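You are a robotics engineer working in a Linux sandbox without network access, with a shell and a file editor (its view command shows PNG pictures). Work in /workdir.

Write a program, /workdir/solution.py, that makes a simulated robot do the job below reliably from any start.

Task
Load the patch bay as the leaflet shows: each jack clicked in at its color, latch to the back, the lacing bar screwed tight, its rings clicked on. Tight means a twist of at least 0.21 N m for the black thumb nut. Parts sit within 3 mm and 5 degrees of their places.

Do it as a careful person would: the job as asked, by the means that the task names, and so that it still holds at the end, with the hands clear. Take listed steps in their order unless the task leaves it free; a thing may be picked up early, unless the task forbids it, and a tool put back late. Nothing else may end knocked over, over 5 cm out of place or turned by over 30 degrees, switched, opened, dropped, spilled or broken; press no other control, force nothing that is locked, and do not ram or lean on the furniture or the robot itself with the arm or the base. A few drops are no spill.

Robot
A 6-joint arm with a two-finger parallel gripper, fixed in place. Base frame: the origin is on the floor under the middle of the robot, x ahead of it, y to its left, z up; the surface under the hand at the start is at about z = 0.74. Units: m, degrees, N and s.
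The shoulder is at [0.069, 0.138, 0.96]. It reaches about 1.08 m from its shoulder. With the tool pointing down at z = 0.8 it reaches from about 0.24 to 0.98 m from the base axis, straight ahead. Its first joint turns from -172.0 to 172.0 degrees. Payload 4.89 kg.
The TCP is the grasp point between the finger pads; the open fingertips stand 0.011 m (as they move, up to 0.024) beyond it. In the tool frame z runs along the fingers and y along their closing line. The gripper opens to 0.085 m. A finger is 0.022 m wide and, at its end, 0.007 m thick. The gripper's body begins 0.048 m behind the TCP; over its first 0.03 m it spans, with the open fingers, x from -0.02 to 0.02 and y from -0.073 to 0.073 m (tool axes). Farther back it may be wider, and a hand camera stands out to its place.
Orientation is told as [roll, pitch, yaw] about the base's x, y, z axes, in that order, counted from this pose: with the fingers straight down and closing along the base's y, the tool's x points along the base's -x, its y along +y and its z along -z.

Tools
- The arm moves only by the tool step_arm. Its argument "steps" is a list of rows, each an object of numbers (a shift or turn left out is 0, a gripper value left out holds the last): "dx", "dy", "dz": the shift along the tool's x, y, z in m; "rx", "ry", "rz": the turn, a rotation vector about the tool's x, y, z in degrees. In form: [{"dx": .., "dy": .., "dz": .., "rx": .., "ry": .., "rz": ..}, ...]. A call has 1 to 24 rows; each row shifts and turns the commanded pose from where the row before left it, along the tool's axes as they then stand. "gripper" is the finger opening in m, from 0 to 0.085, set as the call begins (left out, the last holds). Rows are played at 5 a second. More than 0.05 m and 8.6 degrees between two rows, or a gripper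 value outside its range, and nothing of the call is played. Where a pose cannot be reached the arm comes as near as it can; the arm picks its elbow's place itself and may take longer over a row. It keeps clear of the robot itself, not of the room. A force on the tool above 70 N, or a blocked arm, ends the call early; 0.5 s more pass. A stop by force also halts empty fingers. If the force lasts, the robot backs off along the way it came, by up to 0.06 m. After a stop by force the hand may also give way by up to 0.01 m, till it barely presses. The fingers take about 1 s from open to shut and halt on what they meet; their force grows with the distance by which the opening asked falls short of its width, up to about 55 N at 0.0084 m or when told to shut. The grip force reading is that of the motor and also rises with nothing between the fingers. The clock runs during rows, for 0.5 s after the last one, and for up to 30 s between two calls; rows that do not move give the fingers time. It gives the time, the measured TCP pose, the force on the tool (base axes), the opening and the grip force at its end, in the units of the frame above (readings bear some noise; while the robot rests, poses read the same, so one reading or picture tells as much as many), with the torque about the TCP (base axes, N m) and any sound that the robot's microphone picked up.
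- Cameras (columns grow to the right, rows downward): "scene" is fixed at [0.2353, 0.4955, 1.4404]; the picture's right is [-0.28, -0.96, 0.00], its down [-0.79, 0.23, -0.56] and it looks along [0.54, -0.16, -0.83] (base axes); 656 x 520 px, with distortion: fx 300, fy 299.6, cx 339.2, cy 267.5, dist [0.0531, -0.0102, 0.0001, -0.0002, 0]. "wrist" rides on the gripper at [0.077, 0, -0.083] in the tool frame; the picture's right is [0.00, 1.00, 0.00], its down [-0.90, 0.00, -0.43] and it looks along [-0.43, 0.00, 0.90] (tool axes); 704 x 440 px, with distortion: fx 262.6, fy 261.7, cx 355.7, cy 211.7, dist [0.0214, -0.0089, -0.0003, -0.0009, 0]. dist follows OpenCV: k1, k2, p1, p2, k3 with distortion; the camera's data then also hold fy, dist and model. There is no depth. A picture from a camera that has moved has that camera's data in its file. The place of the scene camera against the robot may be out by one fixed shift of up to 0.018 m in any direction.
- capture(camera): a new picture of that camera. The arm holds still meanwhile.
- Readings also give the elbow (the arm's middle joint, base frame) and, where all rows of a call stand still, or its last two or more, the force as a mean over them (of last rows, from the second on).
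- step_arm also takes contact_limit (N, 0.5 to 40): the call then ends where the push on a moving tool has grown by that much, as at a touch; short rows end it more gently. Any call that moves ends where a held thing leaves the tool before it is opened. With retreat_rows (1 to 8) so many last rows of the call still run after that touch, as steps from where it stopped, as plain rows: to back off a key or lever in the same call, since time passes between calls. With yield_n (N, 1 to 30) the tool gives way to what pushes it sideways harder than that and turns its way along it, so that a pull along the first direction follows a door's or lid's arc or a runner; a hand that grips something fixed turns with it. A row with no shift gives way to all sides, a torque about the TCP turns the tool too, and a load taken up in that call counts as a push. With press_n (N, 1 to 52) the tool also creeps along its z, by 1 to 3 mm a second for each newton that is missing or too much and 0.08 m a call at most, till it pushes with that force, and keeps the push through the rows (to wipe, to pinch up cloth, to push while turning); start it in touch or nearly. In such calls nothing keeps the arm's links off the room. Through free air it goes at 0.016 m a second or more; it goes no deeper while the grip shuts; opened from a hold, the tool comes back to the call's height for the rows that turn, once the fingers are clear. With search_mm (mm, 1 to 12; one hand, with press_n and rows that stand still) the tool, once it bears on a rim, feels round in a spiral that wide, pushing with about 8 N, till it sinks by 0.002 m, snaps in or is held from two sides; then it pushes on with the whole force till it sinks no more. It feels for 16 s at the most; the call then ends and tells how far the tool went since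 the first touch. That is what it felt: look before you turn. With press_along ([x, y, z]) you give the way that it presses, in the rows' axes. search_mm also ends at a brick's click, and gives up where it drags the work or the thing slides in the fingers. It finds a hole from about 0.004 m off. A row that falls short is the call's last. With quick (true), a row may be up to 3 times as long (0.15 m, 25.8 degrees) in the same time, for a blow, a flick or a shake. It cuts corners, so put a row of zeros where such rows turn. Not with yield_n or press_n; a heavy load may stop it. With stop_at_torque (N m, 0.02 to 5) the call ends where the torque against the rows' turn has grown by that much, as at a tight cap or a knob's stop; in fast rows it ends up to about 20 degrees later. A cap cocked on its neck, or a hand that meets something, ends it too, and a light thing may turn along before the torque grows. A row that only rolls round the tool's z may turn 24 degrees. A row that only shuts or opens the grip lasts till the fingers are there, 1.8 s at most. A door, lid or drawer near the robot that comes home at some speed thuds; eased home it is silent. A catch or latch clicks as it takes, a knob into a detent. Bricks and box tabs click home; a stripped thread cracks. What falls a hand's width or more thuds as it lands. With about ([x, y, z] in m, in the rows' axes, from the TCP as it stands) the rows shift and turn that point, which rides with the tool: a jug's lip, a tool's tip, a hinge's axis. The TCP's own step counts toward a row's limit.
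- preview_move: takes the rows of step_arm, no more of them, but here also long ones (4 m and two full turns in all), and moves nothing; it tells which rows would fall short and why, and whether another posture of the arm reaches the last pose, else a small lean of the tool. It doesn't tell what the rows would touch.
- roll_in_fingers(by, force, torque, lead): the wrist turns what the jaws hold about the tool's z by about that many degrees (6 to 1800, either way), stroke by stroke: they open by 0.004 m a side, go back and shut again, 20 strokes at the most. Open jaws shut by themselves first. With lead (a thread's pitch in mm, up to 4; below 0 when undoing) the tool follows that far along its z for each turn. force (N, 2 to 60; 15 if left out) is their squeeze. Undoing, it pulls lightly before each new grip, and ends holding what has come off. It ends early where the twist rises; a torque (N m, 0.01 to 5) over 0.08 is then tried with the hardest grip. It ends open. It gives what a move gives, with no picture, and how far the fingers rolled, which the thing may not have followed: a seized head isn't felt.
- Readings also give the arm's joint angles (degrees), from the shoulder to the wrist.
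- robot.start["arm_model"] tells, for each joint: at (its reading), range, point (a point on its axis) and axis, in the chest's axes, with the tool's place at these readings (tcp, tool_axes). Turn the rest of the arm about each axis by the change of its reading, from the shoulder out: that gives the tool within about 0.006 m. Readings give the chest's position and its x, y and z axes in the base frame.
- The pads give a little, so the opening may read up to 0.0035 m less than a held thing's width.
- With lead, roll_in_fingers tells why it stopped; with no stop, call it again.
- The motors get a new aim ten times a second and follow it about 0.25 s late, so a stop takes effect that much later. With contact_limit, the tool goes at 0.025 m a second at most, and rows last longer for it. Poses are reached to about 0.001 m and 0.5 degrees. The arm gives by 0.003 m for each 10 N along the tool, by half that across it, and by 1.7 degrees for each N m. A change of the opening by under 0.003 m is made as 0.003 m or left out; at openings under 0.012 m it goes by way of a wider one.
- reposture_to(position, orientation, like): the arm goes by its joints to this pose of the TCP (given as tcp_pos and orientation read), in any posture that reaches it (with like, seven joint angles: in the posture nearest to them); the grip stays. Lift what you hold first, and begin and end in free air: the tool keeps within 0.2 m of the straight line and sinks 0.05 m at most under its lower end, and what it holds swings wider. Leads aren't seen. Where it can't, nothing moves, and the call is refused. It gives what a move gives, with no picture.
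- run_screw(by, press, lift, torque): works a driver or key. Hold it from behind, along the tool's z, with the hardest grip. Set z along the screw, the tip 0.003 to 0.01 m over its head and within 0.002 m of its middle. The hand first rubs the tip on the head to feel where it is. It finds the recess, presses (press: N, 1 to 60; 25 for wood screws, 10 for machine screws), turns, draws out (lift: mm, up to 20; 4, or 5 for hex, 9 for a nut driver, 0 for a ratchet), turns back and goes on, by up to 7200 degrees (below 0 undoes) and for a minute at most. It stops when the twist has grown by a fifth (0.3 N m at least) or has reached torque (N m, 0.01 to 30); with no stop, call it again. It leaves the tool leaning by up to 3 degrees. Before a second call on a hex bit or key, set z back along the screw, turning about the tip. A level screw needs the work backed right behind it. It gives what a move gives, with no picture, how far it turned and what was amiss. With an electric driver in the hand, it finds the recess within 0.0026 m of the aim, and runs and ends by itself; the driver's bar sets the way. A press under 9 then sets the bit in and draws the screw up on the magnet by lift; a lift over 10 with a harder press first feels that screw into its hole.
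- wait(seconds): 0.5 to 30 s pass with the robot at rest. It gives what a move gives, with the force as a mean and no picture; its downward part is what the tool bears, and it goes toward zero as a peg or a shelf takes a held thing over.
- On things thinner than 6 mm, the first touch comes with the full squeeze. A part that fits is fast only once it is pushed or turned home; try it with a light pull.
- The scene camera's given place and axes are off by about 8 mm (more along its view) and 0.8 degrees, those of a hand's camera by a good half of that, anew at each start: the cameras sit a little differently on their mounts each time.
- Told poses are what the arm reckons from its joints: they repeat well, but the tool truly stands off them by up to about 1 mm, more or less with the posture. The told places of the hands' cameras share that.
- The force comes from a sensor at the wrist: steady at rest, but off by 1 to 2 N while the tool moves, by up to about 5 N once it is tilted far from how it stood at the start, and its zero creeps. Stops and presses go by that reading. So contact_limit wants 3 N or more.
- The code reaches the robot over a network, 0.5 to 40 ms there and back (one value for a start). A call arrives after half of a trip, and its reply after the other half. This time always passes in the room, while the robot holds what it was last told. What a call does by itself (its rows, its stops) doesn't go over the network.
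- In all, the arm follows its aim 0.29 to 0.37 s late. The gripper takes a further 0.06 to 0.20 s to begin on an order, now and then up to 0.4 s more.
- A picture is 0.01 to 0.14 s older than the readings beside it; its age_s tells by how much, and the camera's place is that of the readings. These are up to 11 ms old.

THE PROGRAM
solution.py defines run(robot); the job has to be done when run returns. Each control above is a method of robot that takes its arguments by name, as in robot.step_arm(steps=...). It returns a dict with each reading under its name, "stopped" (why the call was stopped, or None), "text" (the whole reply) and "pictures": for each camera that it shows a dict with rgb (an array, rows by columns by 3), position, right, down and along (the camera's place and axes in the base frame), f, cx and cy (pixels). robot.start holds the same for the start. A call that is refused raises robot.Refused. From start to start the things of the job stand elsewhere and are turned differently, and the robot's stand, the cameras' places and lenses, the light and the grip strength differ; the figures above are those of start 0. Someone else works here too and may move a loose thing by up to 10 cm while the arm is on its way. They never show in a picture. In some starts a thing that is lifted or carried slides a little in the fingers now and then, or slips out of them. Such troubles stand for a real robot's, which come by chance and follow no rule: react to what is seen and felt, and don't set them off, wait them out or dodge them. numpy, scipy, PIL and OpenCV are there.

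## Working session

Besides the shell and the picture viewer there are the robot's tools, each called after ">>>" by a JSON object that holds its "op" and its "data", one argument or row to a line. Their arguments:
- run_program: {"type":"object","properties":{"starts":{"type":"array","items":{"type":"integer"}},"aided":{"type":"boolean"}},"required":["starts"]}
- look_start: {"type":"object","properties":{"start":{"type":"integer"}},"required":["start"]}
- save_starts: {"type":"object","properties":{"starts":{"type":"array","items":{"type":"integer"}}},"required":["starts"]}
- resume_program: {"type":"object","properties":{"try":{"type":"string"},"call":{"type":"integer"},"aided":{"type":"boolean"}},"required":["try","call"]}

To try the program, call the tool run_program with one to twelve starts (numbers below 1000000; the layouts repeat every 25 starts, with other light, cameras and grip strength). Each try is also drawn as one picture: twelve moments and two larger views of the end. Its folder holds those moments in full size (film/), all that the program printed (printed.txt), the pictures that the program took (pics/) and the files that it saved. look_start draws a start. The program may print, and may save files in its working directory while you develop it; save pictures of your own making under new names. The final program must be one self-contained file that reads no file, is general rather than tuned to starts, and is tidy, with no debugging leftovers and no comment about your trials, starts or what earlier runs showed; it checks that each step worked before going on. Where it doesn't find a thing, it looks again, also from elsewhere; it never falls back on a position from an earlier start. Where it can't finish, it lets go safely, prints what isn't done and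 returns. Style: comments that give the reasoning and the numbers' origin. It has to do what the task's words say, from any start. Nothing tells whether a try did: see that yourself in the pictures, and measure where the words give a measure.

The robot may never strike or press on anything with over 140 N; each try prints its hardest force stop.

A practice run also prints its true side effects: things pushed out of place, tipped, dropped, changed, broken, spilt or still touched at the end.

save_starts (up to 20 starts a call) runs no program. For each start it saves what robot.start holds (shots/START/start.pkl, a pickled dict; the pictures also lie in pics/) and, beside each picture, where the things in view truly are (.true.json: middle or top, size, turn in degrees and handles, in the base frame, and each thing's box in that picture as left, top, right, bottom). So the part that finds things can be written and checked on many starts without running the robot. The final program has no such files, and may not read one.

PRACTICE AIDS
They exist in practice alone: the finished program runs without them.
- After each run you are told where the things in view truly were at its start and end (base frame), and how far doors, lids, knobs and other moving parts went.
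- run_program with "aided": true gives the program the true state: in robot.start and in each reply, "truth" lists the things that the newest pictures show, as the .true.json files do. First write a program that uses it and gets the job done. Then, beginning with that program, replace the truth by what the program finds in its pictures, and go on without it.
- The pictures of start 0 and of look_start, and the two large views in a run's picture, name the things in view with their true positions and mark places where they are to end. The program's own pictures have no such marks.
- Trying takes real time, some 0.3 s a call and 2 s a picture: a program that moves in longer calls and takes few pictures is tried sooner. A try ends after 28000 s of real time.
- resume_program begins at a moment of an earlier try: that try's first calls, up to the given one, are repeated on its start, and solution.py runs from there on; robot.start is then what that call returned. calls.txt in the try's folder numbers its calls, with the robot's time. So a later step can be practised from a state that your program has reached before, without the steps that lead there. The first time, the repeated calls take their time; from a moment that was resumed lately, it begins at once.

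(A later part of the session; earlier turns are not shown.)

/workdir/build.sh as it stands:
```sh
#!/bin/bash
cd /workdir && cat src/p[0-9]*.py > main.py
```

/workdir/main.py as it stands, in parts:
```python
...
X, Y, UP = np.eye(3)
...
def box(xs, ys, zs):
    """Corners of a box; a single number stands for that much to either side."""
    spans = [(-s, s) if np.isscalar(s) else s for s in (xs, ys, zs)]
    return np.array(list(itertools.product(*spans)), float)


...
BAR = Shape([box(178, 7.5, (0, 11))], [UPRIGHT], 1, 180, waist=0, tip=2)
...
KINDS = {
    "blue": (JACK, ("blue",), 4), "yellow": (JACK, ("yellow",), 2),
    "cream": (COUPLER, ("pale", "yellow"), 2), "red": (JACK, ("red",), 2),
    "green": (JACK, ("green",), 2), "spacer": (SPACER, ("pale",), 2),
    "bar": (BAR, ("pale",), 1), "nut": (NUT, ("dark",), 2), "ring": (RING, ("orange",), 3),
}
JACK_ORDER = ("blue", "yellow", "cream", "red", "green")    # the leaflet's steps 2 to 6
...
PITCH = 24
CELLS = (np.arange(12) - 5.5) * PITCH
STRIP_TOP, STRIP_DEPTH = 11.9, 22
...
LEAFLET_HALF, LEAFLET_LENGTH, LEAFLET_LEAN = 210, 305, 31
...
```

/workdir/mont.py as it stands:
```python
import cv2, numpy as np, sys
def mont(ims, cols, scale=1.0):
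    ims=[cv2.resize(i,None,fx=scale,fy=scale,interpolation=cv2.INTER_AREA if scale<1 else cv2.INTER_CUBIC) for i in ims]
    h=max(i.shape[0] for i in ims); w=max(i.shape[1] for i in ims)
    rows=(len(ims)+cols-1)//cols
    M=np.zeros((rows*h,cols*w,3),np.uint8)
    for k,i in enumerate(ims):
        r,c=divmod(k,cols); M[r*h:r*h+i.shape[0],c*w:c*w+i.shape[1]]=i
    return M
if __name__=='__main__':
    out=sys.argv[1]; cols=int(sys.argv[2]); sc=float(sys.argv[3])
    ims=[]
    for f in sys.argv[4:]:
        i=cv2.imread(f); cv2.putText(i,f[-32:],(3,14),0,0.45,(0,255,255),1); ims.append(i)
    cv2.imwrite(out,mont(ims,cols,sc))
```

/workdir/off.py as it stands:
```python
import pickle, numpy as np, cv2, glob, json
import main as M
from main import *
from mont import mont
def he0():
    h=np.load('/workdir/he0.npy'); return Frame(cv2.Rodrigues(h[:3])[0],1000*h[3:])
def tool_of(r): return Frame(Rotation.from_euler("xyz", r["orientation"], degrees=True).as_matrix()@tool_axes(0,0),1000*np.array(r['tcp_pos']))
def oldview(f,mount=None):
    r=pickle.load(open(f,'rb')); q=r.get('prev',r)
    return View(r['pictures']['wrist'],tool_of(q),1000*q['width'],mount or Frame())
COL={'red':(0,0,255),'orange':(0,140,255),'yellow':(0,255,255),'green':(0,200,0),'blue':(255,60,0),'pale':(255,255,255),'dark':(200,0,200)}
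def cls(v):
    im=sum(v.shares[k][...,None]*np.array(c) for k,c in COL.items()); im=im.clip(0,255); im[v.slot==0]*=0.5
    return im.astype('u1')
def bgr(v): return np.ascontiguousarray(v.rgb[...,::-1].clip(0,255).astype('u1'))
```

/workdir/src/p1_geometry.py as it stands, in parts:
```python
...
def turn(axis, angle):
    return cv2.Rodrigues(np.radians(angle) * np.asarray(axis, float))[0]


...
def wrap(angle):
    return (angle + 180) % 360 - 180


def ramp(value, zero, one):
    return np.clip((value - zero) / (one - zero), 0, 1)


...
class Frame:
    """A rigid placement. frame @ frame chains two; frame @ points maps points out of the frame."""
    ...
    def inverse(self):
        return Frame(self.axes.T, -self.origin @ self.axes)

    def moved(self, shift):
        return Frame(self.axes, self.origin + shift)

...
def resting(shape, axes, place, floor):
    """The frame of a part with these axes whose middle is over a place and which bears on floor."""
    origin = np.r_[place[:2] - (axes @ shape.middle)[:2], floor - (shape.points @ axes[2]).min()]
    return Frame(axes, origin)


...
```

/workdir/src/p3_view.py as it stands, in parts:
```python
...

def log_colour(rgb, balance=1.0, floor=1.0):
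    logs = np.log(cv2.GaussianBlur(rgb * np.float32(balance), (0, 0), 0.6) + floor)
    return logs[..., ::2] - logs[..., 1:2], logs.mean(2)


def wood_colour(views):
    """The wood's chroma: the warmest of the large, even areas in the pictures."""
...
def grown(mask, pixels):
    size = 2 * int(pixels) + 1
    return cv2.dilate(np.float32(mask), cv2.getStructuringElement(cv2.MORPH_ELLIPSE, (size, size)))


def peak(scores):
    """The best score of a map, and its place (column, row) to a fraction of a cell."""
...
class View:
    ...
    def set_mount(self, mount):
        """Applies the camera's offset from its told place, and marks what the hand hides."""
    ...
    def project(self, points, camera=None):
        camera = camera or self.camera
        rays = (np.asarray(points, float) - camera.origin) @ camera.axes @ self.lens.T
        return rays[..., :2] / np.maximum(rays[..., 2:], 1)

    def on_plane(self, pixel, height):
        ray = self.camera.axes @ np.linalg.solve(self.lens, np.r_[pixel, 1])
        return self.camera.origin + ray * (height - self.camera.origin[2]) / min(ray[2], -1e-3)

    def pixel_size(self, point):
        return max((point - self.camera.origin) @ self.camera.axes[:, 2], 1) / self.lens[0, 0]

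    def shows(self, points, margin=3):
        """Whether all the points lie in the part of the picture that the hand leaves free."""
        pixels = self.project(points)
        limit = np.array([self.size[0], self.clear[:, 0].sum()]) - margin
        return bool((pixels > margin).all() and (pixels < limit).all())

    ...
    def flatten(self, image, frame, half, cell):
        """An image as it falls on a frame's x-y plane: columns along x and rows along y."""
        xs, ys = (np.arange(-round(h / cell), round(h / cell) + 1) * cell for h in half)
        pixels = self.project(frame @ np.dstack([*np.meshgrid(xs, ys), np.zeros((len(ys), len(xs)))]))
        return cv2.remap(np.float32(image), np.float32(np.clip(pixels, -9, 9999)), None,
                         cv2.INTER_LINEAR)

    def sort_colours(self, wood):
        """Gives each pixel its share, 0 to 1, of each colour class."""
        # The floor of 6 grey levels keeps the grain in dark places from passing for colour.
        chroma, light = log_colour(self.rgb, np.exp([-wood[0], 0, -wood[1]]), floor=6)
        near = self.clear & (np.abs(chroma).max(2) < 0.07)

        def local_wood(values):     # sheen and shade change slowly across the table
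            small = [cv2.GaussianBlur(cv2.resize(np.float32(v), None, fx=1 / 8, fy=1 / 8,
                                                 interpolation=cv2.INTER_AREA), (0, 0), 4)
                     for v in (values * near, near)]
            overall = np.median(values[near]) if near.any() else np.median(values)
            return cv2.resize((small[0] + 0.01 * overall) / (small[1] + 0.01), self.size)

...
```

View /workdir/v/a.png

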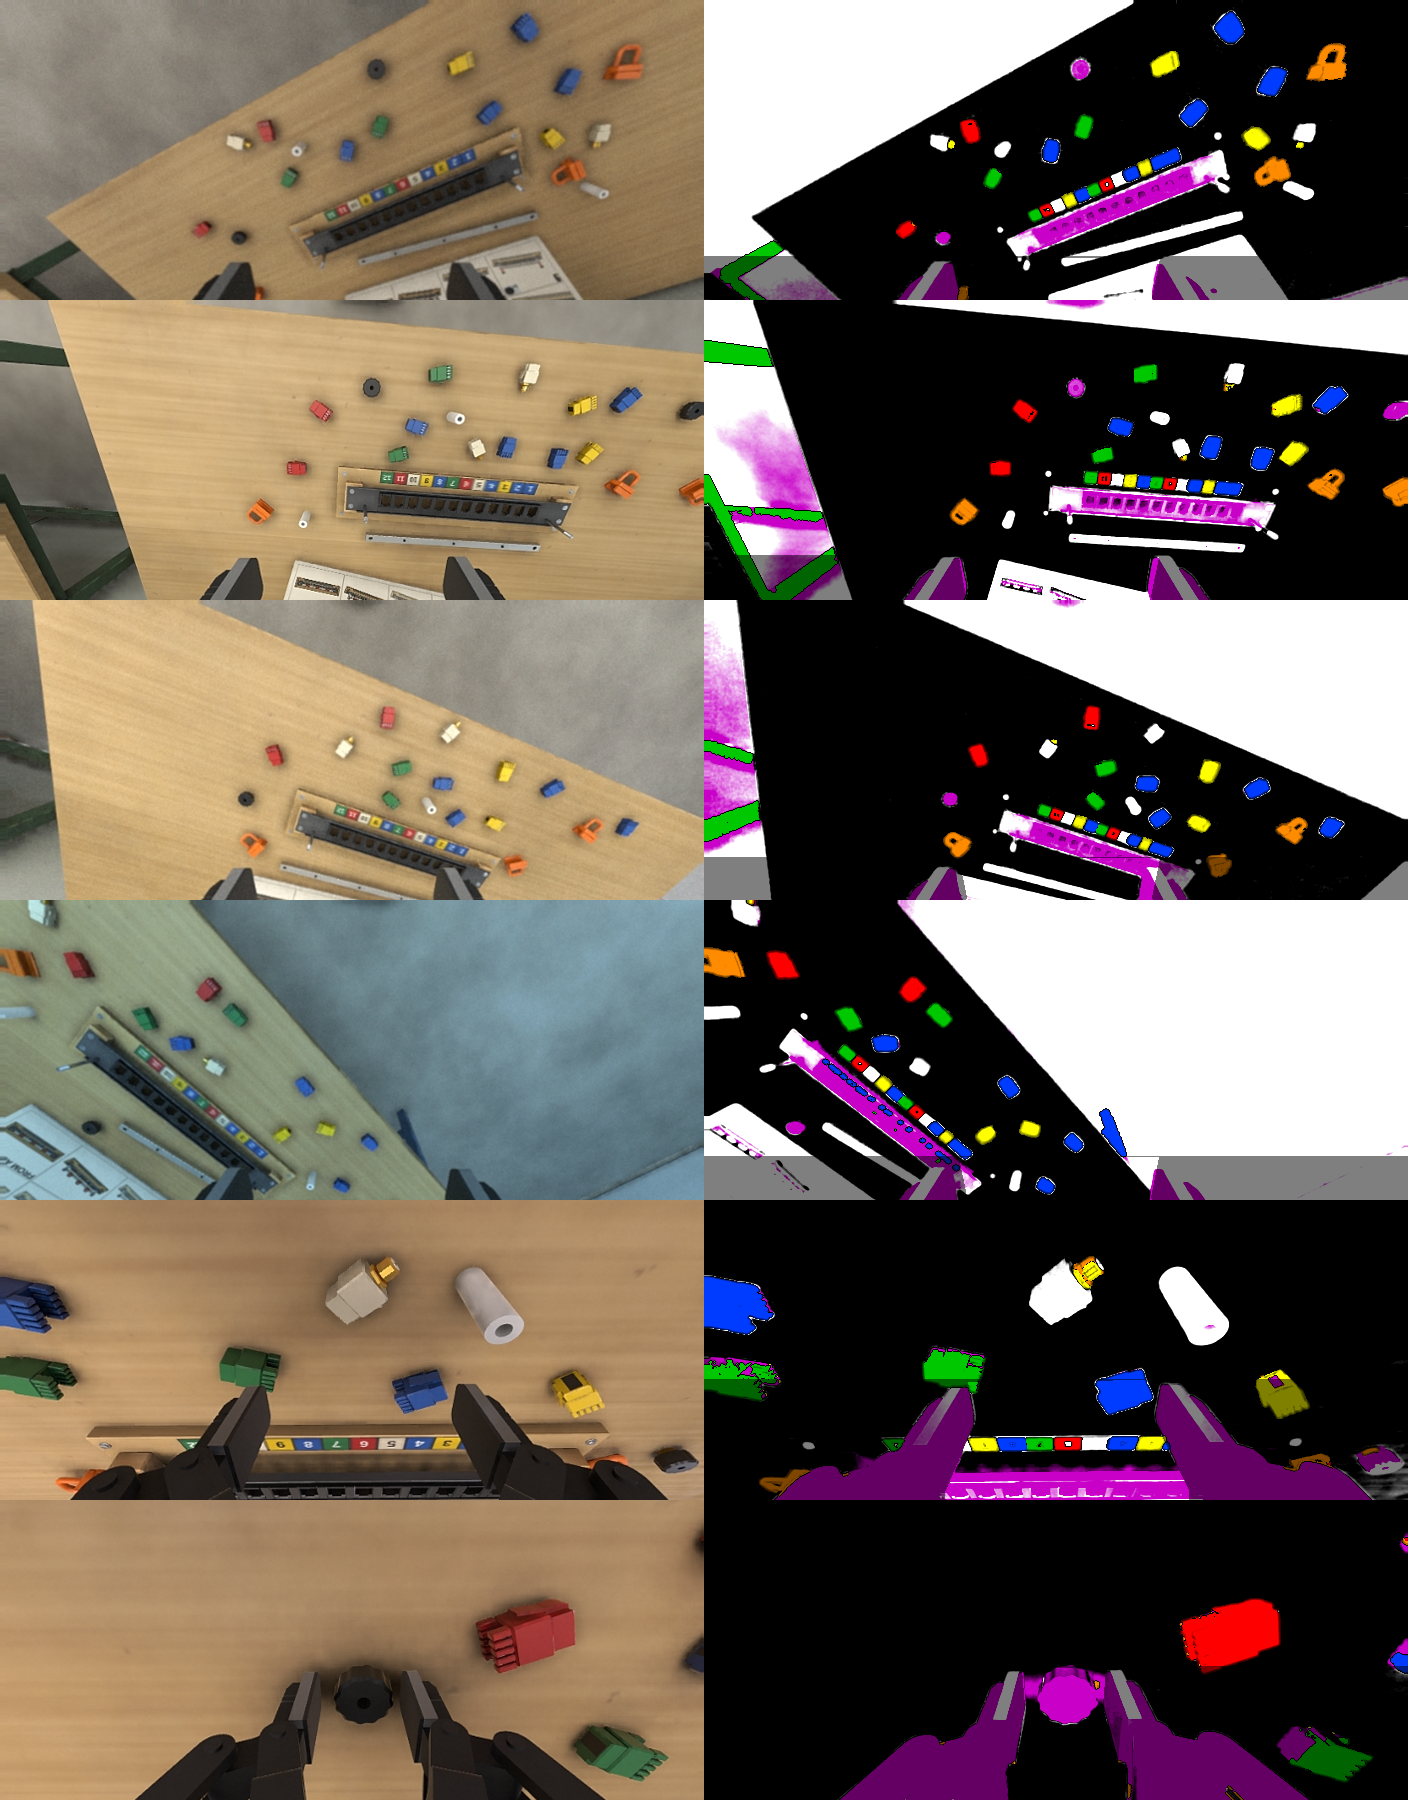

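```bash
cd /workdir/src && cat > p4_find.py <<'E'


# ---------------------------------------------------------------------- finding the fixed things

def best_layout(view, plane, zones, reach, angles, cell):
    """Slides and turns a layout over a level plane; gives its best score and its frame there.

    A zone is (map, weight, x, y, length, depth): the map's mean over that rectangle counts with
    that weight.
    """
    extent = max(math.hypot(abs(x) + dx / 2, abs(y) + dy / 2) for _, _, x, y, dx, dy in zones)
    maps = {id(z[0]): z[0] for z in zones}
    maps = {k: view.flatten(m, plane, (reach + extent,) * 2, cell) for k, m in maps.items()}
    size, inner = next(iter(maps.values())).shape, round(reach / cell)
    middle, results = size[0] // 2, []
    for angle in angles:
        warp = cv2.getRotationMatrix2D((middle, middle), angle, 1)
        turned = {k: cv2.warpAffine(m, warp, size) for k, m in maps.items()}
        total = 0
        for image, weight, x, y, length, depth in zones:
            mean = cv2.blur(turned[id(image)], (int(length / cell) | 1, int(depth / cell) | 1))
            total = total + weight * cv2.getRectSubPix(mean, (2 * inner + 1,) * 2,
                                                       (middle + x / cell, middle + y / cell))
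        score, place = peak(total)
        axes = turn(UP, angle)
        results.append((score, plane @ Frame(axes, axes @ np.r_[(place - inner) * cell, 0])))
    return max(results, key=lambda result: result[0])


def spot_panel(view, table):
    """The panel's rough frame, by its look: a coloured strip with a dark plate behind it."""
    colour = sum(view.shares[name] for name in ("blue", "yellow", "red", "green")) * view.clear
    dark = view.shares["dark"] * view.clear
    zones = [(colour, 1, 0, 0, 288, 18), (colour, -1, 0, -24, 288, 14), (dark, 0.5, 0, 37, 280, 24),
             (colour, -0.5, -160, 0, 24, 18), (colour, -0.5, 160, 0, 24, 18)]
    plane = Frame(origin=view.on_plane((view.size[0] / 2, 110), table + STRIP_TOP))
    _, frame = best_layout(view, plane, zones, 330, range(0, 360, 6), 5)
    score, frame = best_layout(view, frame, zones, 15, np.arange(-5, 5.5), 2)
    # Ten of the twelve cells are coloured, so a panel in full view scores near 1.
    return frame.moved(-STRIP_TOP * UP) if score > 0.7 and view.shows(frame @ box(150, 11, 0)) else None


def strip_marks(view, panel, reach):
    """Pairs of a cell's middle on the panel and the pixel where it shows, by its colour edges."""
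    cell, marks = 0.4, []
    inner, side, end = round(reach / cell), round(PITCH / 2 / cell), round(STRIP_DEPTH / 2 / cell)
    for x in CELLS:
        plane = panel @ Frame(origin=(x, 0, STRIP_TOP))
        if not view.shows(plane @ box(PITCH / 2 + 3, STRIP_DEPTH / 2 + 3, 0)) \
                or np.linalg.norm(plane.origin - view.camera.origin) > 1.5 * (view.camera.origin - plane.origin)[2]:
            continue
        flat = view.flatten(view.tint, plane, np.array([side, end]) * cell + inner * cell, cell)
        flat = cv2.GaussianBlur(flat, (0, 0), 1.5)
        dy, dx = (np.linalg.norm(g, axis=2) for g in np.gradient(flat, axis=(0, 1)))
        upright, level = np.zeros((2, 2 * end + 1, 2 * side + 1), np.float32)
        upright[5:-5, [0, -1]] = level[[0, -1], 5:-5] = 1
        _, place = peak(cv2.matchTemplate(dx, upright, cv2.TM_CCORR)
                        + cv2.matchTemplate(dy, level, cv2.TM_CCORR))
        marks.append(((x, 0, STRIP_TOP), view.project(plane @ np.r_[(place - inner) * cell, 0])))
    return marks


def adjust(sightings, panel):
    """The camera's mount and the panel's frame that best explain the marks in all the views."""
    def frames(values):
        return (Frame(turn(values[:3], 1), values[3:6]),
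                Frame(turn(UP, panel.yaw + values[6]), panel.origin + values[7:]))

    def misses(values):
        mount, frame = frames(values)
        pixels = [(view.project(frame @ [m[0] for m in marks], view.told @ mount)
                   - [m[1] for m in marks]).ravel() for view, marks in sightings if marks]
        # While there are few views, the mount leans to zero by its stated 0.5 degrees and 5 mm.
        return np.r_[np.concatenate(pixels), 0.3 * values[:3] / 0.5, 0.3 * values[3:6] / 5]

    fit = least_squares(misses, np.zeros(10), loss="soft_l1", f_scale=0.4)
    return (*frames(fit.x), np.median(np.abs(fit.fun)))


def strip_colours(view, panel):
    """The kind of jack that each cell of the strip asks for."""
    names = []
    for x in CELLS:
        plane = panel @ Frame(origin=(x, 0, STRIP_TOP))
        names.append(max(JACK_ORDER, key=lambda name: view.flatten(
            view.shares[KINDS[name][1][0]], plane, (9, 8), 1).mean()))
    return names


def spot_leaflet(view, panel):
    """The leaflet's frame and a score, by the corners and the lower edge of its white sheet."""
    pale, wood = view.shares["pale"] * view.clear, view.wood * view.clear
    zones = [(pale, 1, 0, 9, 400, 10), (wood, 1, 0, -9, 400, 10)]
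    for side in (-1, 1):
        zones += [(pale, 0.25, side * (LEAFLET_HALF - 14), 10, 16, 12),
                  (wood, 0.25, side * (LEAFLET_HALF + 18), 6, 16, 12)]
    return best_layout(view, panel @ Frame(origin=(0, 240, 0)), zones, 260, range(-30, 31, 2), 4)


def spot_bar(view, plane, reach, angles):
    """The bar's frame and a score, by its look: a pale band with wood round it."""
    pale, wood = view.shares["pale"] * view.clear, view.wood * view.clear
    zones = [(pale, 1, 0, 0, 350, 10)]
    for side in (-1, 1):
        zones += [(wood, 0.3, 0, side * 15, 350, 8), (wood, 0.2, side * 187, 0, 10, 10)]
    score, frame = best_layout(view, plane.moved(BAR.high[2] * UP), zones, reach, angles, 3)
    return score, frame.moved(-BAR.high[2] * UP)


def dark_dot(view, plane, radius, reach):
    """The middle of a dark dot on a light face, near the plane's origin; None if none shows."""
    cell = 0.25
    if not view.shows(plane @ box(radius + reach, radius + reach, 0)):
        return None
    rim, inner = round((radius + 2.2) / cell), round(reach / cell)
    flat = view.flatten(view.rgb[..., 2], plane, ((rim + inner) * cell,) * 2, cell)
    distance = np.hypot(*np.mgrid[-rim:rim + 1, -rim:rim + 1]) * cell
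    score, place = peak(cv2.matchTemplate(flat, np.float32(ramp(distance, radius - 1, radius + 1)),
                                          cv2.TM_CCOEFF_NORMED))
    return plane @ np.r_[(place - inner) * cell, 0] if score > 0.6 else None


# ---------------------------------------------------------------------- finding the loose parts

class Outline:
    """Compares a part's outline with the colours of a picture, in a window round a point."""

    def __init__(self, view, name, point, usable):
        self.view, self.name, (self.shape, colours, _) = view, name, KINDS[name]
        self.grain = view.pixel_size(point)
        self.radius = np.linalg.norm(self.shape.high - self.shape.low) / 2
        corners = view.project(point + box(*[0.8 * self.radius + 6] * 3))
        self.corner = np.clip(corners.min(0), 0, np.array(view.size) - 8).astype(int)
        far = np.clip(corners.max(0), self.corner + 8, view.size).astype(int)
        self.window = np.s_[self.corner[1]:far[1], self.corner[0]:far[0]]
        self.share = np.minimum(sum(view.shares[c][self.window] for c in colours), 1)
        # Only its own colour speaks for the part and only wood against it. Anything else may be
        # its dark mouth, a shaded face or a thing in front of it, and counts little.
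        known = np.minimum(self.share + view.wood[self.window], 1)
        self.weight = np.float32((0.15 + 0.85 * known) * usable[self.window])
        self.splits = np.cumsum([len(piece) for piece in self.shape.pieces])[:-1]

    def draw(self, frame, fine=4):
        pixels = (self.view.project(frame @ self.shape.points) - self.corner + 0.5) * fine - 0.5
        image = np.zeros(np.array(self.share.shape) * fine, np.uint8)
        for piece in np.split(np.int32(np.clip(pixels * 16, -1e6, 1e6)), self.splits):
            cv2.fillConvexPoly(image, cv2.convexHull(piece), 255, shift=4)
        image = cv2.resize(image, self.share.shape[::-1], interpolation=cv2.INTER_AREA)
        return cv2.GaussianBlur(np.float32(image) / 255, (0, 0), 0.7)

    def misses(self, frame):
        return (np.sqrt(self.weight) * (self.draw(frame) - self.share)).ravel()

    def cost(self, frame):
        """The area, in square mm, by which outline and colour disagree."""
        return float((self.misses(frame) ** 2).sum()) * self.grain ** 2

    def match(self, frame):
        """Overlap over union in and closely round the outline; 0 if most of it is hidden."""
        drawn = self.draw(frame)
        weight = self.weight * grown(drawn > 0.5, 1 + 3 / self.grain)
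        if (self.weight * drawn).sum() < 0.45 * drawn.sum() + 1:
            return 0.0
        return float((weight * np.minimum(drawn, self.share)).sum()
                     / (weight * np.maximum(drawn, self.share)).sum())

    def refine(self, frame, slides=(X, Y), spins=(UP,)):
        """Gauss-Newton over these shifts and turns; a unit of each is about half a pixel."""
        def nudged(start, units):
            for axis, amount in zip(spins, units[len(slides):]):
                start = start.turned(axis, amount * 45 * self.grain / self.radius,
                                     start @ self.shape.middle)
            return start.moved(0.5 * self.grain * units[:len(slides)] @ np.array(slides))

        count = len(slides) + len(spins)
        for _ in range(8):
            now = self.misses(frame)
            slopes = np.array([self.misses(nudged(frame, unit)) - now for unit in np.eye(count)])
            units = np.clip(-np.linalg.solve(slopes @ slopes.T + 0.3 * np.eye(count), slopes @ now),
                            -4, 4)
            frame = nudged(frame, units)
            if np.abs(units).max() < 0.1:
                break
        return frame

    def search(self, point, floor):
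        """Tries every way of lying and every heading near a point. Gives (cost, frame), best first."""
        shape, view = self.shape, self.view
        gain = cv2.copyMakeBorder(self.weight * np.float32(2 * self.share - 1),
                                  *[round(9 / self.grain)] * 4, cv2.BORDER_CONSTANT)
        pixel, found = view.project(point), []
        for index, rest in enumerate(shape.rests):
            spins = shape.period > 0 or abs(rest[2, 2]) < 0.5
            tries = []
            for angle in range(0, shape.period or 360, 12) if abs(rest[2, 2]) > 0.5 else range(0, 360, 12):
                frame = resting(shape, turn(UP, angle) @ rest, point, floor)
                height = (frame @ shape.middle)[2]
                frame = frame.moved(view.on_plane(pixel, height) - frame @ shape.middle)
                scores = cv2.matchTemplate(gain, self.draw(frame, 2), cv2.TM_CCORR)
                score, place = peak(scores)
                aim = view.on_plane(pixel + place - scores.shape[0] // 2, height)
                tries.append((score, angle, frame.moved(aim - frame @ shape.middle)))
                if not spins:
                    break
            tries.sort(key=lambda t: -t[0])
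            # An outline also fits fairly well end for end, so the best other heading is kept too.
            rival = [t for t in tries if abs(wrap(t[1] - tries[0][1])) > 50][:1]
            # The ways of lying that come only from a fall have to fit clearly better.
            found += [(t[0] * self.grain ** 2, 25 * (index >= shape.usual), spins, t[2])
                      for t in tries[:1] + rival]
        found.sort(key=lambda f: f[1] - f[0])
        fits = [(extra, self.refine(frame, spins=(UP,) * spins)) for _, extra, spins, frame in found[:5]]
        return sorted(((self.cost(frame) + extra, frame) for extra, frame in fits), key=lambda f: f[0])
E
python3 - <<'E'
import re
s=open('/workdir/src/p3_view.py').read()
s=s.replace("""        # The floor of 6 grey levels keeps the grain in dark places from passing for colour.
        chroma, light = log_colour(self.rgb, np.exp([-wood[0], 0, -wood[1]]), floor=6)
""","""        balanced = self.rgb * np.float32(np.exp([-wood[0], 0, -wood[1]]))
        self.tint = balanced[..., ::2] - balanced[..., 1:2]     # nil on wood, and blurs linearly
        # The floor of 6 grey levels keeps the grain in dark places from passing for colour.
        chroma, light = log_colour(balanced, floor=6)
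""").replace("def log_colour(rgb, balance=1.0, floor=1.0):","def log_colour(rgb, floor=1):").replace("rgb * np.float32(balance), (0, 0), 0.6)","rgb, (0, 0), 0.6)")
open('/workdir/src/p3_view.py','w').write(s)
E
cd .. && ./build.sh && python3 - <<'E'
from off import *
import time
for s in (1,2,5,6,8,11):
    vs=[oldview(f'runs/007_start{s}/{k}.pkl') for k in ('V-10','V20','V50','V80')]; w=wood_colour(vs[:2])
    for v in vs:
        v.sort_colours(w); t=time.time(); p=spot_panel(v,740)
        if p is None: print(s,None); continue
        t1=time.time(); sl,l=spot_leaflet(v,p); t2=time.time(); sb,b=spot_bar(v,p@Frame(origin=(0,150,0)),150,range(-30,31,1))
        print(s,p.origin.round(),round(p.yaw,1),''.join(n[0] for n in strip_colours(v,p)),'leaf %.2f'%sl,(p.inverse()@l.origin).round(),round(l.yaw-p.yaw),'bar %.2f'%sb,(p.inverse()@b.origin).round(),round(b.yaw-p.yaw),np.round([t1-t,t2-t1,time.time()-t2],1))
vs=[oldview(f'runs/006_start0/P{k}.pkl') for k in range(19)]; w=wood_colour(vs[:2])
for v in vs: v.sort_colours(w)
panel=spot_panel(vs[0],740); mount=Frame(); S=[]
for v in vs:
    v.set_mount(mount); S.append((v,strip_marks(v,panel,9))); mount,panel,e=adjust(S,panel)
    print(len(S[-1][1]),Rotation.from_matrix(mount.axes).as_rotvec(degrees=True).round(2),mount.origin.round(2),panel.origin.round(2),round(panel.yaw,3),round(e,2),(panel.inverse()@v.camera.origin).round())
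for v in vs: v.set_mount(mount)
S=[(v,strip_marks(v,panel,2)) for v in vs if (panel.inverse()@v.camera.origin)[1]<15]; mount,panel,e=adjust(S,panel)
print(len(S),Rotation.from_matrix(mount.axes).as_rotvec(degrees=True).round(2),mount.origin.round(2),panel.origin.round(2),round(panel.yaw,3),round(e,2))
E
```

```text
1 [644. 297. 740.] -45.0 bbybcrgbycrg leaf 1.69 [107. 125.   0.] -8 bar 1.34 [ 50. 134.   0.] -7 [0.1 0.  0.1]
1 [644. 292. 740.] -45.0 bbybcrgbycrg leaf 2.36 [-156.  153.    0.] -8 bar 1.54 [-105.  152.    0.] -11 [0.1 0.  0.1]
1 [646. 290. 740.] -45.0 bbybcrgbycrg leaf 2.57 [-18. 135.   0.] -8 bar 1.84 [-46. 143.   0.] -7 [0.1 0.  0.1]
1 None
2 None
2 None
2 [223. 641. 740.] -45.0 bbybcrgbycrg leaf 2.60 [-54. 139.   0.] 4 bar 1.94 [-22. 146.   0.] 4 [0.1 0.  0.1]
2 [225. 644. 740.] -45.0 bbybcrgbycrg leaf 1.97 [205. 168.   0.] 8 bar 1.26 [150. 169.   0.] 13 [0.1 0.  0.1]
5 None
5 [729. -21. 740.] -42.0 bbgggggggggg leaf 1.78 [-287.  189.    0.] -30 bar 1.20 [-42.  23.   0.] 4 [0.1 0.  0.1]
5 [329. 609. 740.] -44.0 bbybcrgbycrg leaf 2.61 [  1. 121.   0.] 0 bar 1.86 [-18. 124.   0.] 1 [0.1 0.  0.1]
5 [328. 613. 740.] -44.0 bbybcrgbycrg leaf 2.03 [155. 130.   0.] 4 bar 1.39 [110. 127.   0.] 4 [0.1 0.  0.1]
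6 None
6 None
6 [256. 685. 740.] -45.0 bbybcrgbycrg leaf 2.09 [-41. 110.   0.] 2 bar 1.12 [150. 128.   0.] -1 [0.1 0.  0.1]
6 None
8 [ 551. -384.  740.] -88.0 bbgggggggggg leaf 1.75 [-69.  23.   0.] 0 bar 1.21 [72. 92.  0.] 30 [0.1 0.  0.1]
8 None
8 None
8 None
11 None
11 None
11 None
11 None
12 [-0.   -0.01 -0.  ] [0. 0. 0.] [604.82 401.1  735.83] -90.013 0.33 [ 11.  17. 294.]
12 [-0.09  0.27 -0.02] [-0.01  0.17 -0.26] [605.48 402.55 736.24] -89.696 0.51 [103.  17. 234.]
12 [-0.57  0.24  0.32] [-0.06  0.22  0.51] [608.2  402.73 735.66] -90.019 0.55 [-77.  15. 235.]
12 [-0.58  0.24  0.33] [-0.08  3.02  0.87] [611.07 402.65 735.89] -89.997 0.51 [-77. -73. 236.]
12 [-0.58  0.41  0.27] [ 0.1   5.36 -0.16] [613.06 403.48 737.37] -89.988 0.65 [104. -74. 236.]
12 [-0.71  0.44  0.25] [-1.87  4.17 -1.25] [612.07 401.61 737.88] -89.952 0.65 [ 15. 100. 255.]
10 [-0.62  0.44  0.24] [-2.28  4.77 -1.04] [612.31 401.15 737.89] -89.913 0.61 [ 14.   8. 272.]
7 [-0.56  0.43  0.24] [-2.61  4.96 -0.96] [612.3  400.8  737.91] -89.91 0.59 [ 11.   7. 273.]
5 [-0.73  0.41  0.26] [-2.32  4.23 -1.3 ] [612.22 401.02 738.  ] -89.947 0.66 [-51.   9. 238.]
4 [-0.7   0.4   0.31] [-2.48  4.32 -1.38] [612.17 400.84 738.08] -90.028 0.65 [ 93.   8. 260.]
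9 [-0.64  0.38  0.31] [-2.47  4.46 -1.34] [612.08 400.74 738.13] -90.039 0.64 [ 10.   6. 272.]
12 [-0.66  0.35  0.32] [-2.42  4.19 -1.46] [611.92 400.63 738.14] -89.99 0.64 [ 11.   4. 272.]
10 [-0.65  0.36  0.32] [-2.46  4.24 -1.46] [611.91 400.65 738.15] -89.984 0.64 [ 16.   5. 273.]
7 [-0.62  0.37  0.33] [-2.51  4.39 -1.41] [611.93 400.63 738.17] -89.985 0.61 [ 16.   4. 273.]
4 [-0.59  0.38  0.32] [-2.55  4.49 -1.26] [611.95 400.65 738.06] -89.979 0.64 [ 79.   5. 238.]
5 [-0.57  0.4   0.36] [-2.7   4.64 -1.32] [612.01 400.67 738.15] -90.025 0.65 [-66.   3. 261.]
10 [-0.45  0.36  0.35] [-2.51  5.14 -1.25] [611.99 400.62 738.18] -90.015 0.63 [ 14.   2. 272.]
11 [-0.53  0.33  0.44] [-2.48  4.77 -1.33] [612.01 400.64 738.12] -90.075 0.63 [-143.    9.  242.]
9 [-0.58  0.29  0.39] [-2.24  4.49 -1.33] [612.02 400.62 738.1 ] -90.022 0.61 [176.   9. 242.]
17 [-0.68  0.3   0.3 ] [-2.19  3.84 -0.21] [612.27 400.56 736.73] -89.984 0.52
```

```bash
cd /workdir; ls; cat build.sh; wc -l src/*.py; cat src/p1_geometry.py
```

```text
__pycache__
ba.py
base0.py
build.sh
cal0.npy
cal0.py
crop.py
dev.py
geo.py
he0.npy
kin0.py
main.py
meas.py
mont.py
off.py
pics
runs
shots
solution.py
src
start0
v
#!/bin/bash
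cd /workdir && cat src/p[0-9]*.py > main.py
  225 src/p1_geometry.py
  154 src/p2_arm.py
  136 src/p3_view.py
  213 src/p4_find.py
  728 total
"""Loads the patch bay: twelve jacks, two spacers, the lacing bar, two thumb nuts, three rings.

Outline
  1. Find the panel with the wrist camera, and calibrate that camera on the panel's colour strip.
  2. Survey the table. Parts are told apart by colour and posed by fitting their outlines.
  3. Work through the leaflet's steps in their order. A part that lies on its side is taken with
     the hand tilted, stood up on a free spot and taken again from above. It is then lowered till
     it touches, felt into place, and checked by sound, depth and a picture.

Lengths are in mm, angles in degrees and forces in N. Sizes of parts, panel and hand were measured
in rectified wrist pictures and by touching with the fingertips; no place is assumed.
"""
import itertools
import math
from dataclasses import dataclass
from functools import lru_cache

import cv2
import numpy as np
from scipy.optimize import least_squares
from scipy.spatial.transform import Rotation


# ------------------------------------------------------------------------------------ geometry

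X, Y, UP = np.eye(3)


class Trouble(Exception):
    """A step did not work out; whoever catches this looks again and retries."""


def turn(axis, angle):
    return cv2.Rodrigues(np.radians(angle) * np.asarray(axis, float))[0]


def heading(angle):
    return np.array([math.cos(math.radians(angle)), math.sin(math.radians(angle)), 0.0])


def bearing(vector):
    return math.degrees(math.atan2(vector[1], vector[0]))


def wrap(angle):
    return (angle + 180) % 360 - 180


def ramp(value, zero, one):
    return np.clip((value - zero) / (one - zero), 0, 1)


def level_distance(a, b):
    return math.hypot(a[0] - b[0], a[1] - b[1])


class Frame:
    """A rigid placement. frame @ frame chains two; frame @ points maps points out of the frame."""

    def __init__(self, axes=np.eye(3), origin=(0, 0, 0)):
        self.axes, self.origin = np.array(axes, float), np.array(origin, float)

    def __matmul__(self, other):
        if isinstance(other, Frame):
            return Frame(self.axes @ other.axes, self @ other.origin)
        return np.asarray(other, float) @ self.axes.T + self.origin

    def inverse(self):
        return Frame(self.axes.T, -self.origin @ self.axes)

    def moved(self, shift):
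        return Frame(self.axes, self.origin + shift)

    def turned(self, axis, angle, about):
        rotation = turn(axis, angle)
        return Frame(rotation @ self.axes, rotation @ (self.origin - about) + about)

    @property
    def yaw(self):
        return bearing(self.axes[:, 1]) - 90


# The hand always closes along a level line, so a pose is (x, y, z, yaw, pitch). The camera rides
# on the side opposite to the yaw's heading; a positive pitch lifts it, a negative one lowers it.

def tool_axes(yaw, pitch):
    return turn(UP, yaw) @ turn(Y, pitch) @ np.diag([-1.0, 1.0, -1.0])


def tool_frame(pose):
    return Frame(tool_axes(pose[3], pose[4]), pose[:3])


def shifted(pose, shift):
    return pose + np.r_[shift, 0, 0]


def backed(pose, distance):
    """The pose drawn back along the fingers."""
    return shifted(pose, -distance * tool_frame(pose).axes[:, 2])


def between(poses, step, angle):
    """Poses along straight legs through the given ones, at most a step or an angle apart."""
    dense = []
    for a, b in zip(poses, poses[1:]):
        legs = max(np.linalg.norm((b - a)[:3]) / step, np.linalg.norm((b - a)[3:]) / angle)
        dense.extend(np.linspace(a, b, max(1, math.ceil(legs - 1e-6)) + 1)[1:])
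    return dense


def box(xs, ys, zs):
    """Corners of a box; a single number stands for that much to either side."""
    spans = [(-s, s) if np.isscalar(s) else s for s in (xs, ys, zs)]
    return np.array(list(itertools.product(*spans)), float)


def drum(radius, zs):
    return np.array([radius * heading(a) + z * UP for a in range(0, 360, 18) for z in zs])


def tube(points, radius):
    """Convex lengths of a round wire that is bent through points of the x-z plane."""
    ball = radius * np.array([turn(Y, a) @ heading(b) for a in range(0, 180, 45)
                              for b in range(0, 360, 45)])
    ends = [ball + (x, 0, z) for x, z in points]
    return [np.vstack(pair) for pair in zip(ends, ends[1:])]


# --------------------------------------------------------------------------------------- parts

@dataclass(eq=False)
class Shape:
    """A part as it stands when fitted: origin under its foot, z up, y to the panel's back."""
    pieces: list      # convex solids that make up its outline
    rests: list       # how it can lie on the table, as turns from upright; the usual ways first
    usual: int        # how many of those are usual, the others come from falls
    period: int       # turn about z after which it looks the same; 0 for round parts
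    waist: float      # height along z at which it is taken when it lies
    tip: float        # height of the fingertips when it is held upright

    def __post_init__(self):
        self.points = np.vstack(self.pieces)
        self.low, self.high = self.points.min(0), self.points.max(0)
        self.middle = (self.low + self.high) / 2


UPRIGHT, INVERTED = np.eye(3), turn(X, 180)
ON_SIDE = [turn(Y, 90), turn(Y, -90)]
ON_BACK = turn(X, 90)
ON_LATCH = turn(X, -83)     # rib and latch tip bear, which leaves the jack 7 degrees off level

NOSE = [box(7.3, 8, (0, 8.5)), box(3.7, (8, 10.7), (1, 9)),
        np.vstack([box(3.7, (9.7, 10.7), (8, 8)), box(3.7, (11.7, 12.9), (18.5, 18.5))])]
TEETH = [box(xs, (y - 1.5, y + 1.5), (24, 32.5))
         for xs in ((-8.4, -5), (5, 8.4)) for y in np.arange(-2, 3) * 4.1]
LOOP = [(-13, 18), (-13, 34), (-11, 39), (-6, 41.2), (6, 41.2), (11, 39), (13, 34), (13, 18)]

# A seated jack's foot is 8 mm below the rim of its port, so fingertips at 11 mm clear that rim.
JACK = Shape(NOSE + [box(8.4, 9.8, (8.5, 24))] + TEETH,
             ON_SIDE + [UPRIGHT, ON_BACK, ON_LATCH, INVERTED], 3, 360, waist=17, tip=11)
COUPLER = Shape(NOSE + [box(8.4, 9.8, (8.5, 25.5)), drum(6, (25.5, 28)), drum(4.5, (28, 36.5))],
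                ON_SIDE + [UPRIGHT, ON_BACK, ON_LATCH], 3, 360, waist=17, tip=11)
RING = Shape([box(17, (-12, -7.8), (0, 10)), box(17, (7.8, 12), (0, 10)), box(17, 11.8, (10, 17.5))]
             + tube(LOOP, 2.8), [ON_BACK, UPRIGHT, ON_SIDE[0]], 2, 180, waist=12.5, tip=10)
SPACER = Shape([drum(7.5, (0, 42))], [UPRIGHT, ON_BACK], 1, 0, waist=24, tip=20)
NUT = Shape([drum(6.5, (0, 5)), drum(13.5, (5, 17.5))], [UPRIGHT, INVERTED, ON_BACK], 1, 0,
            waist=11, tip=5)
BAR = Shape([box(178, 7.5, (0, 11))], [UPRIGHT], 1, 180, waist=0, tip=2)

# name: shape, the colour classes that it shows, how many there are
KINDS = {
    "blue": (JACK, ("blue",), 4), "yellow": (JACK, ("yellow",), 2),
    "cream": (COUPLER, ("pale", "yellow"), 2), "red": (JACK, ("red",), 2),
    "green": (JACK, ("green",), 2), "spacer": (SPACER, ("pale",), 2),
    "bar": (BAR, ("pale",), 1), "nut": (NUT, ("dark",), 2), "ring": (RING, ("orange",), 3),
}
JACK_ORDER = ("blue", "yellow", "cream", "red", "green")    # the leaflet's steps 2 to 6


@dataclass(eq=False)
class Part:
    name: str
    frame: Frame
    match: float = 1.0    # overlap of the fitted outline with the picture, 0 to 1

    @property
    def shape(self):
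        return KINDS[self.name][0]

    @property
    def middle(self):
        return self.frame @ self.shape.middle

    @property
    def uprightness(self):
        """1 standing, 0 lying, -1 upside down."""
        return round(self.frame.axes[2, 2])


def resting(shape, axes, place, floor):
    """The frame of a part with these axes whose middle is over a place and which bears on floor."""
    origin = np.r_[place[:2] - (axes @ shape.middle)[:2], floor - (shape.points @ axes[2]).min()]
    return Frame(axes, origin)


# The panel's frame: origin on the table under the middle of the colour strip, x from port 1 to
# port 12, y to the back.
PITCH = 24
CELLS = (np.arange(12) - 5.5) * PITCH
STRIP_TOP, STRIP_DEPTH = 11.9, 22
PORT_Y, PORT_RIM, JACK_SEAT = 32.8, 39, 31
PLATE_TOP = 32
STUDS, STUD_Y, STUD_TIP = (-168, 168), 50.1, 96
BAR_SEAT = PLATE_TOP + SPACER.high[2]
BAR_TOP = BAR_SEAT + BAR.high[2]
PIPS = (-100, 0, 100)
RING_SEAT = BAR_TOP - 9
BOARD = box(219, (-12, 88), (0, 12))
PLATE = box(201, (13, 61), (12, 38))
STRIP = box(6 * PITCH, STRIP_DEPTH / 2, (STRIP_TOP, STRIP_TOP))
STUD_BOXES = [box((x - 3, x + 3), (STUD_Y - 3, STUD_Y + 3), (PLATE_TOP, STUD_TIP)) for x in STUDS]

# The leaflet is an A3 sheet on a folded stand. Its frame lies in the middle of the lower edge.
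LEAFLET_HALF, LEAFLET_LENGTH, LEAFLET_LEAN = 210, 305, 31
```

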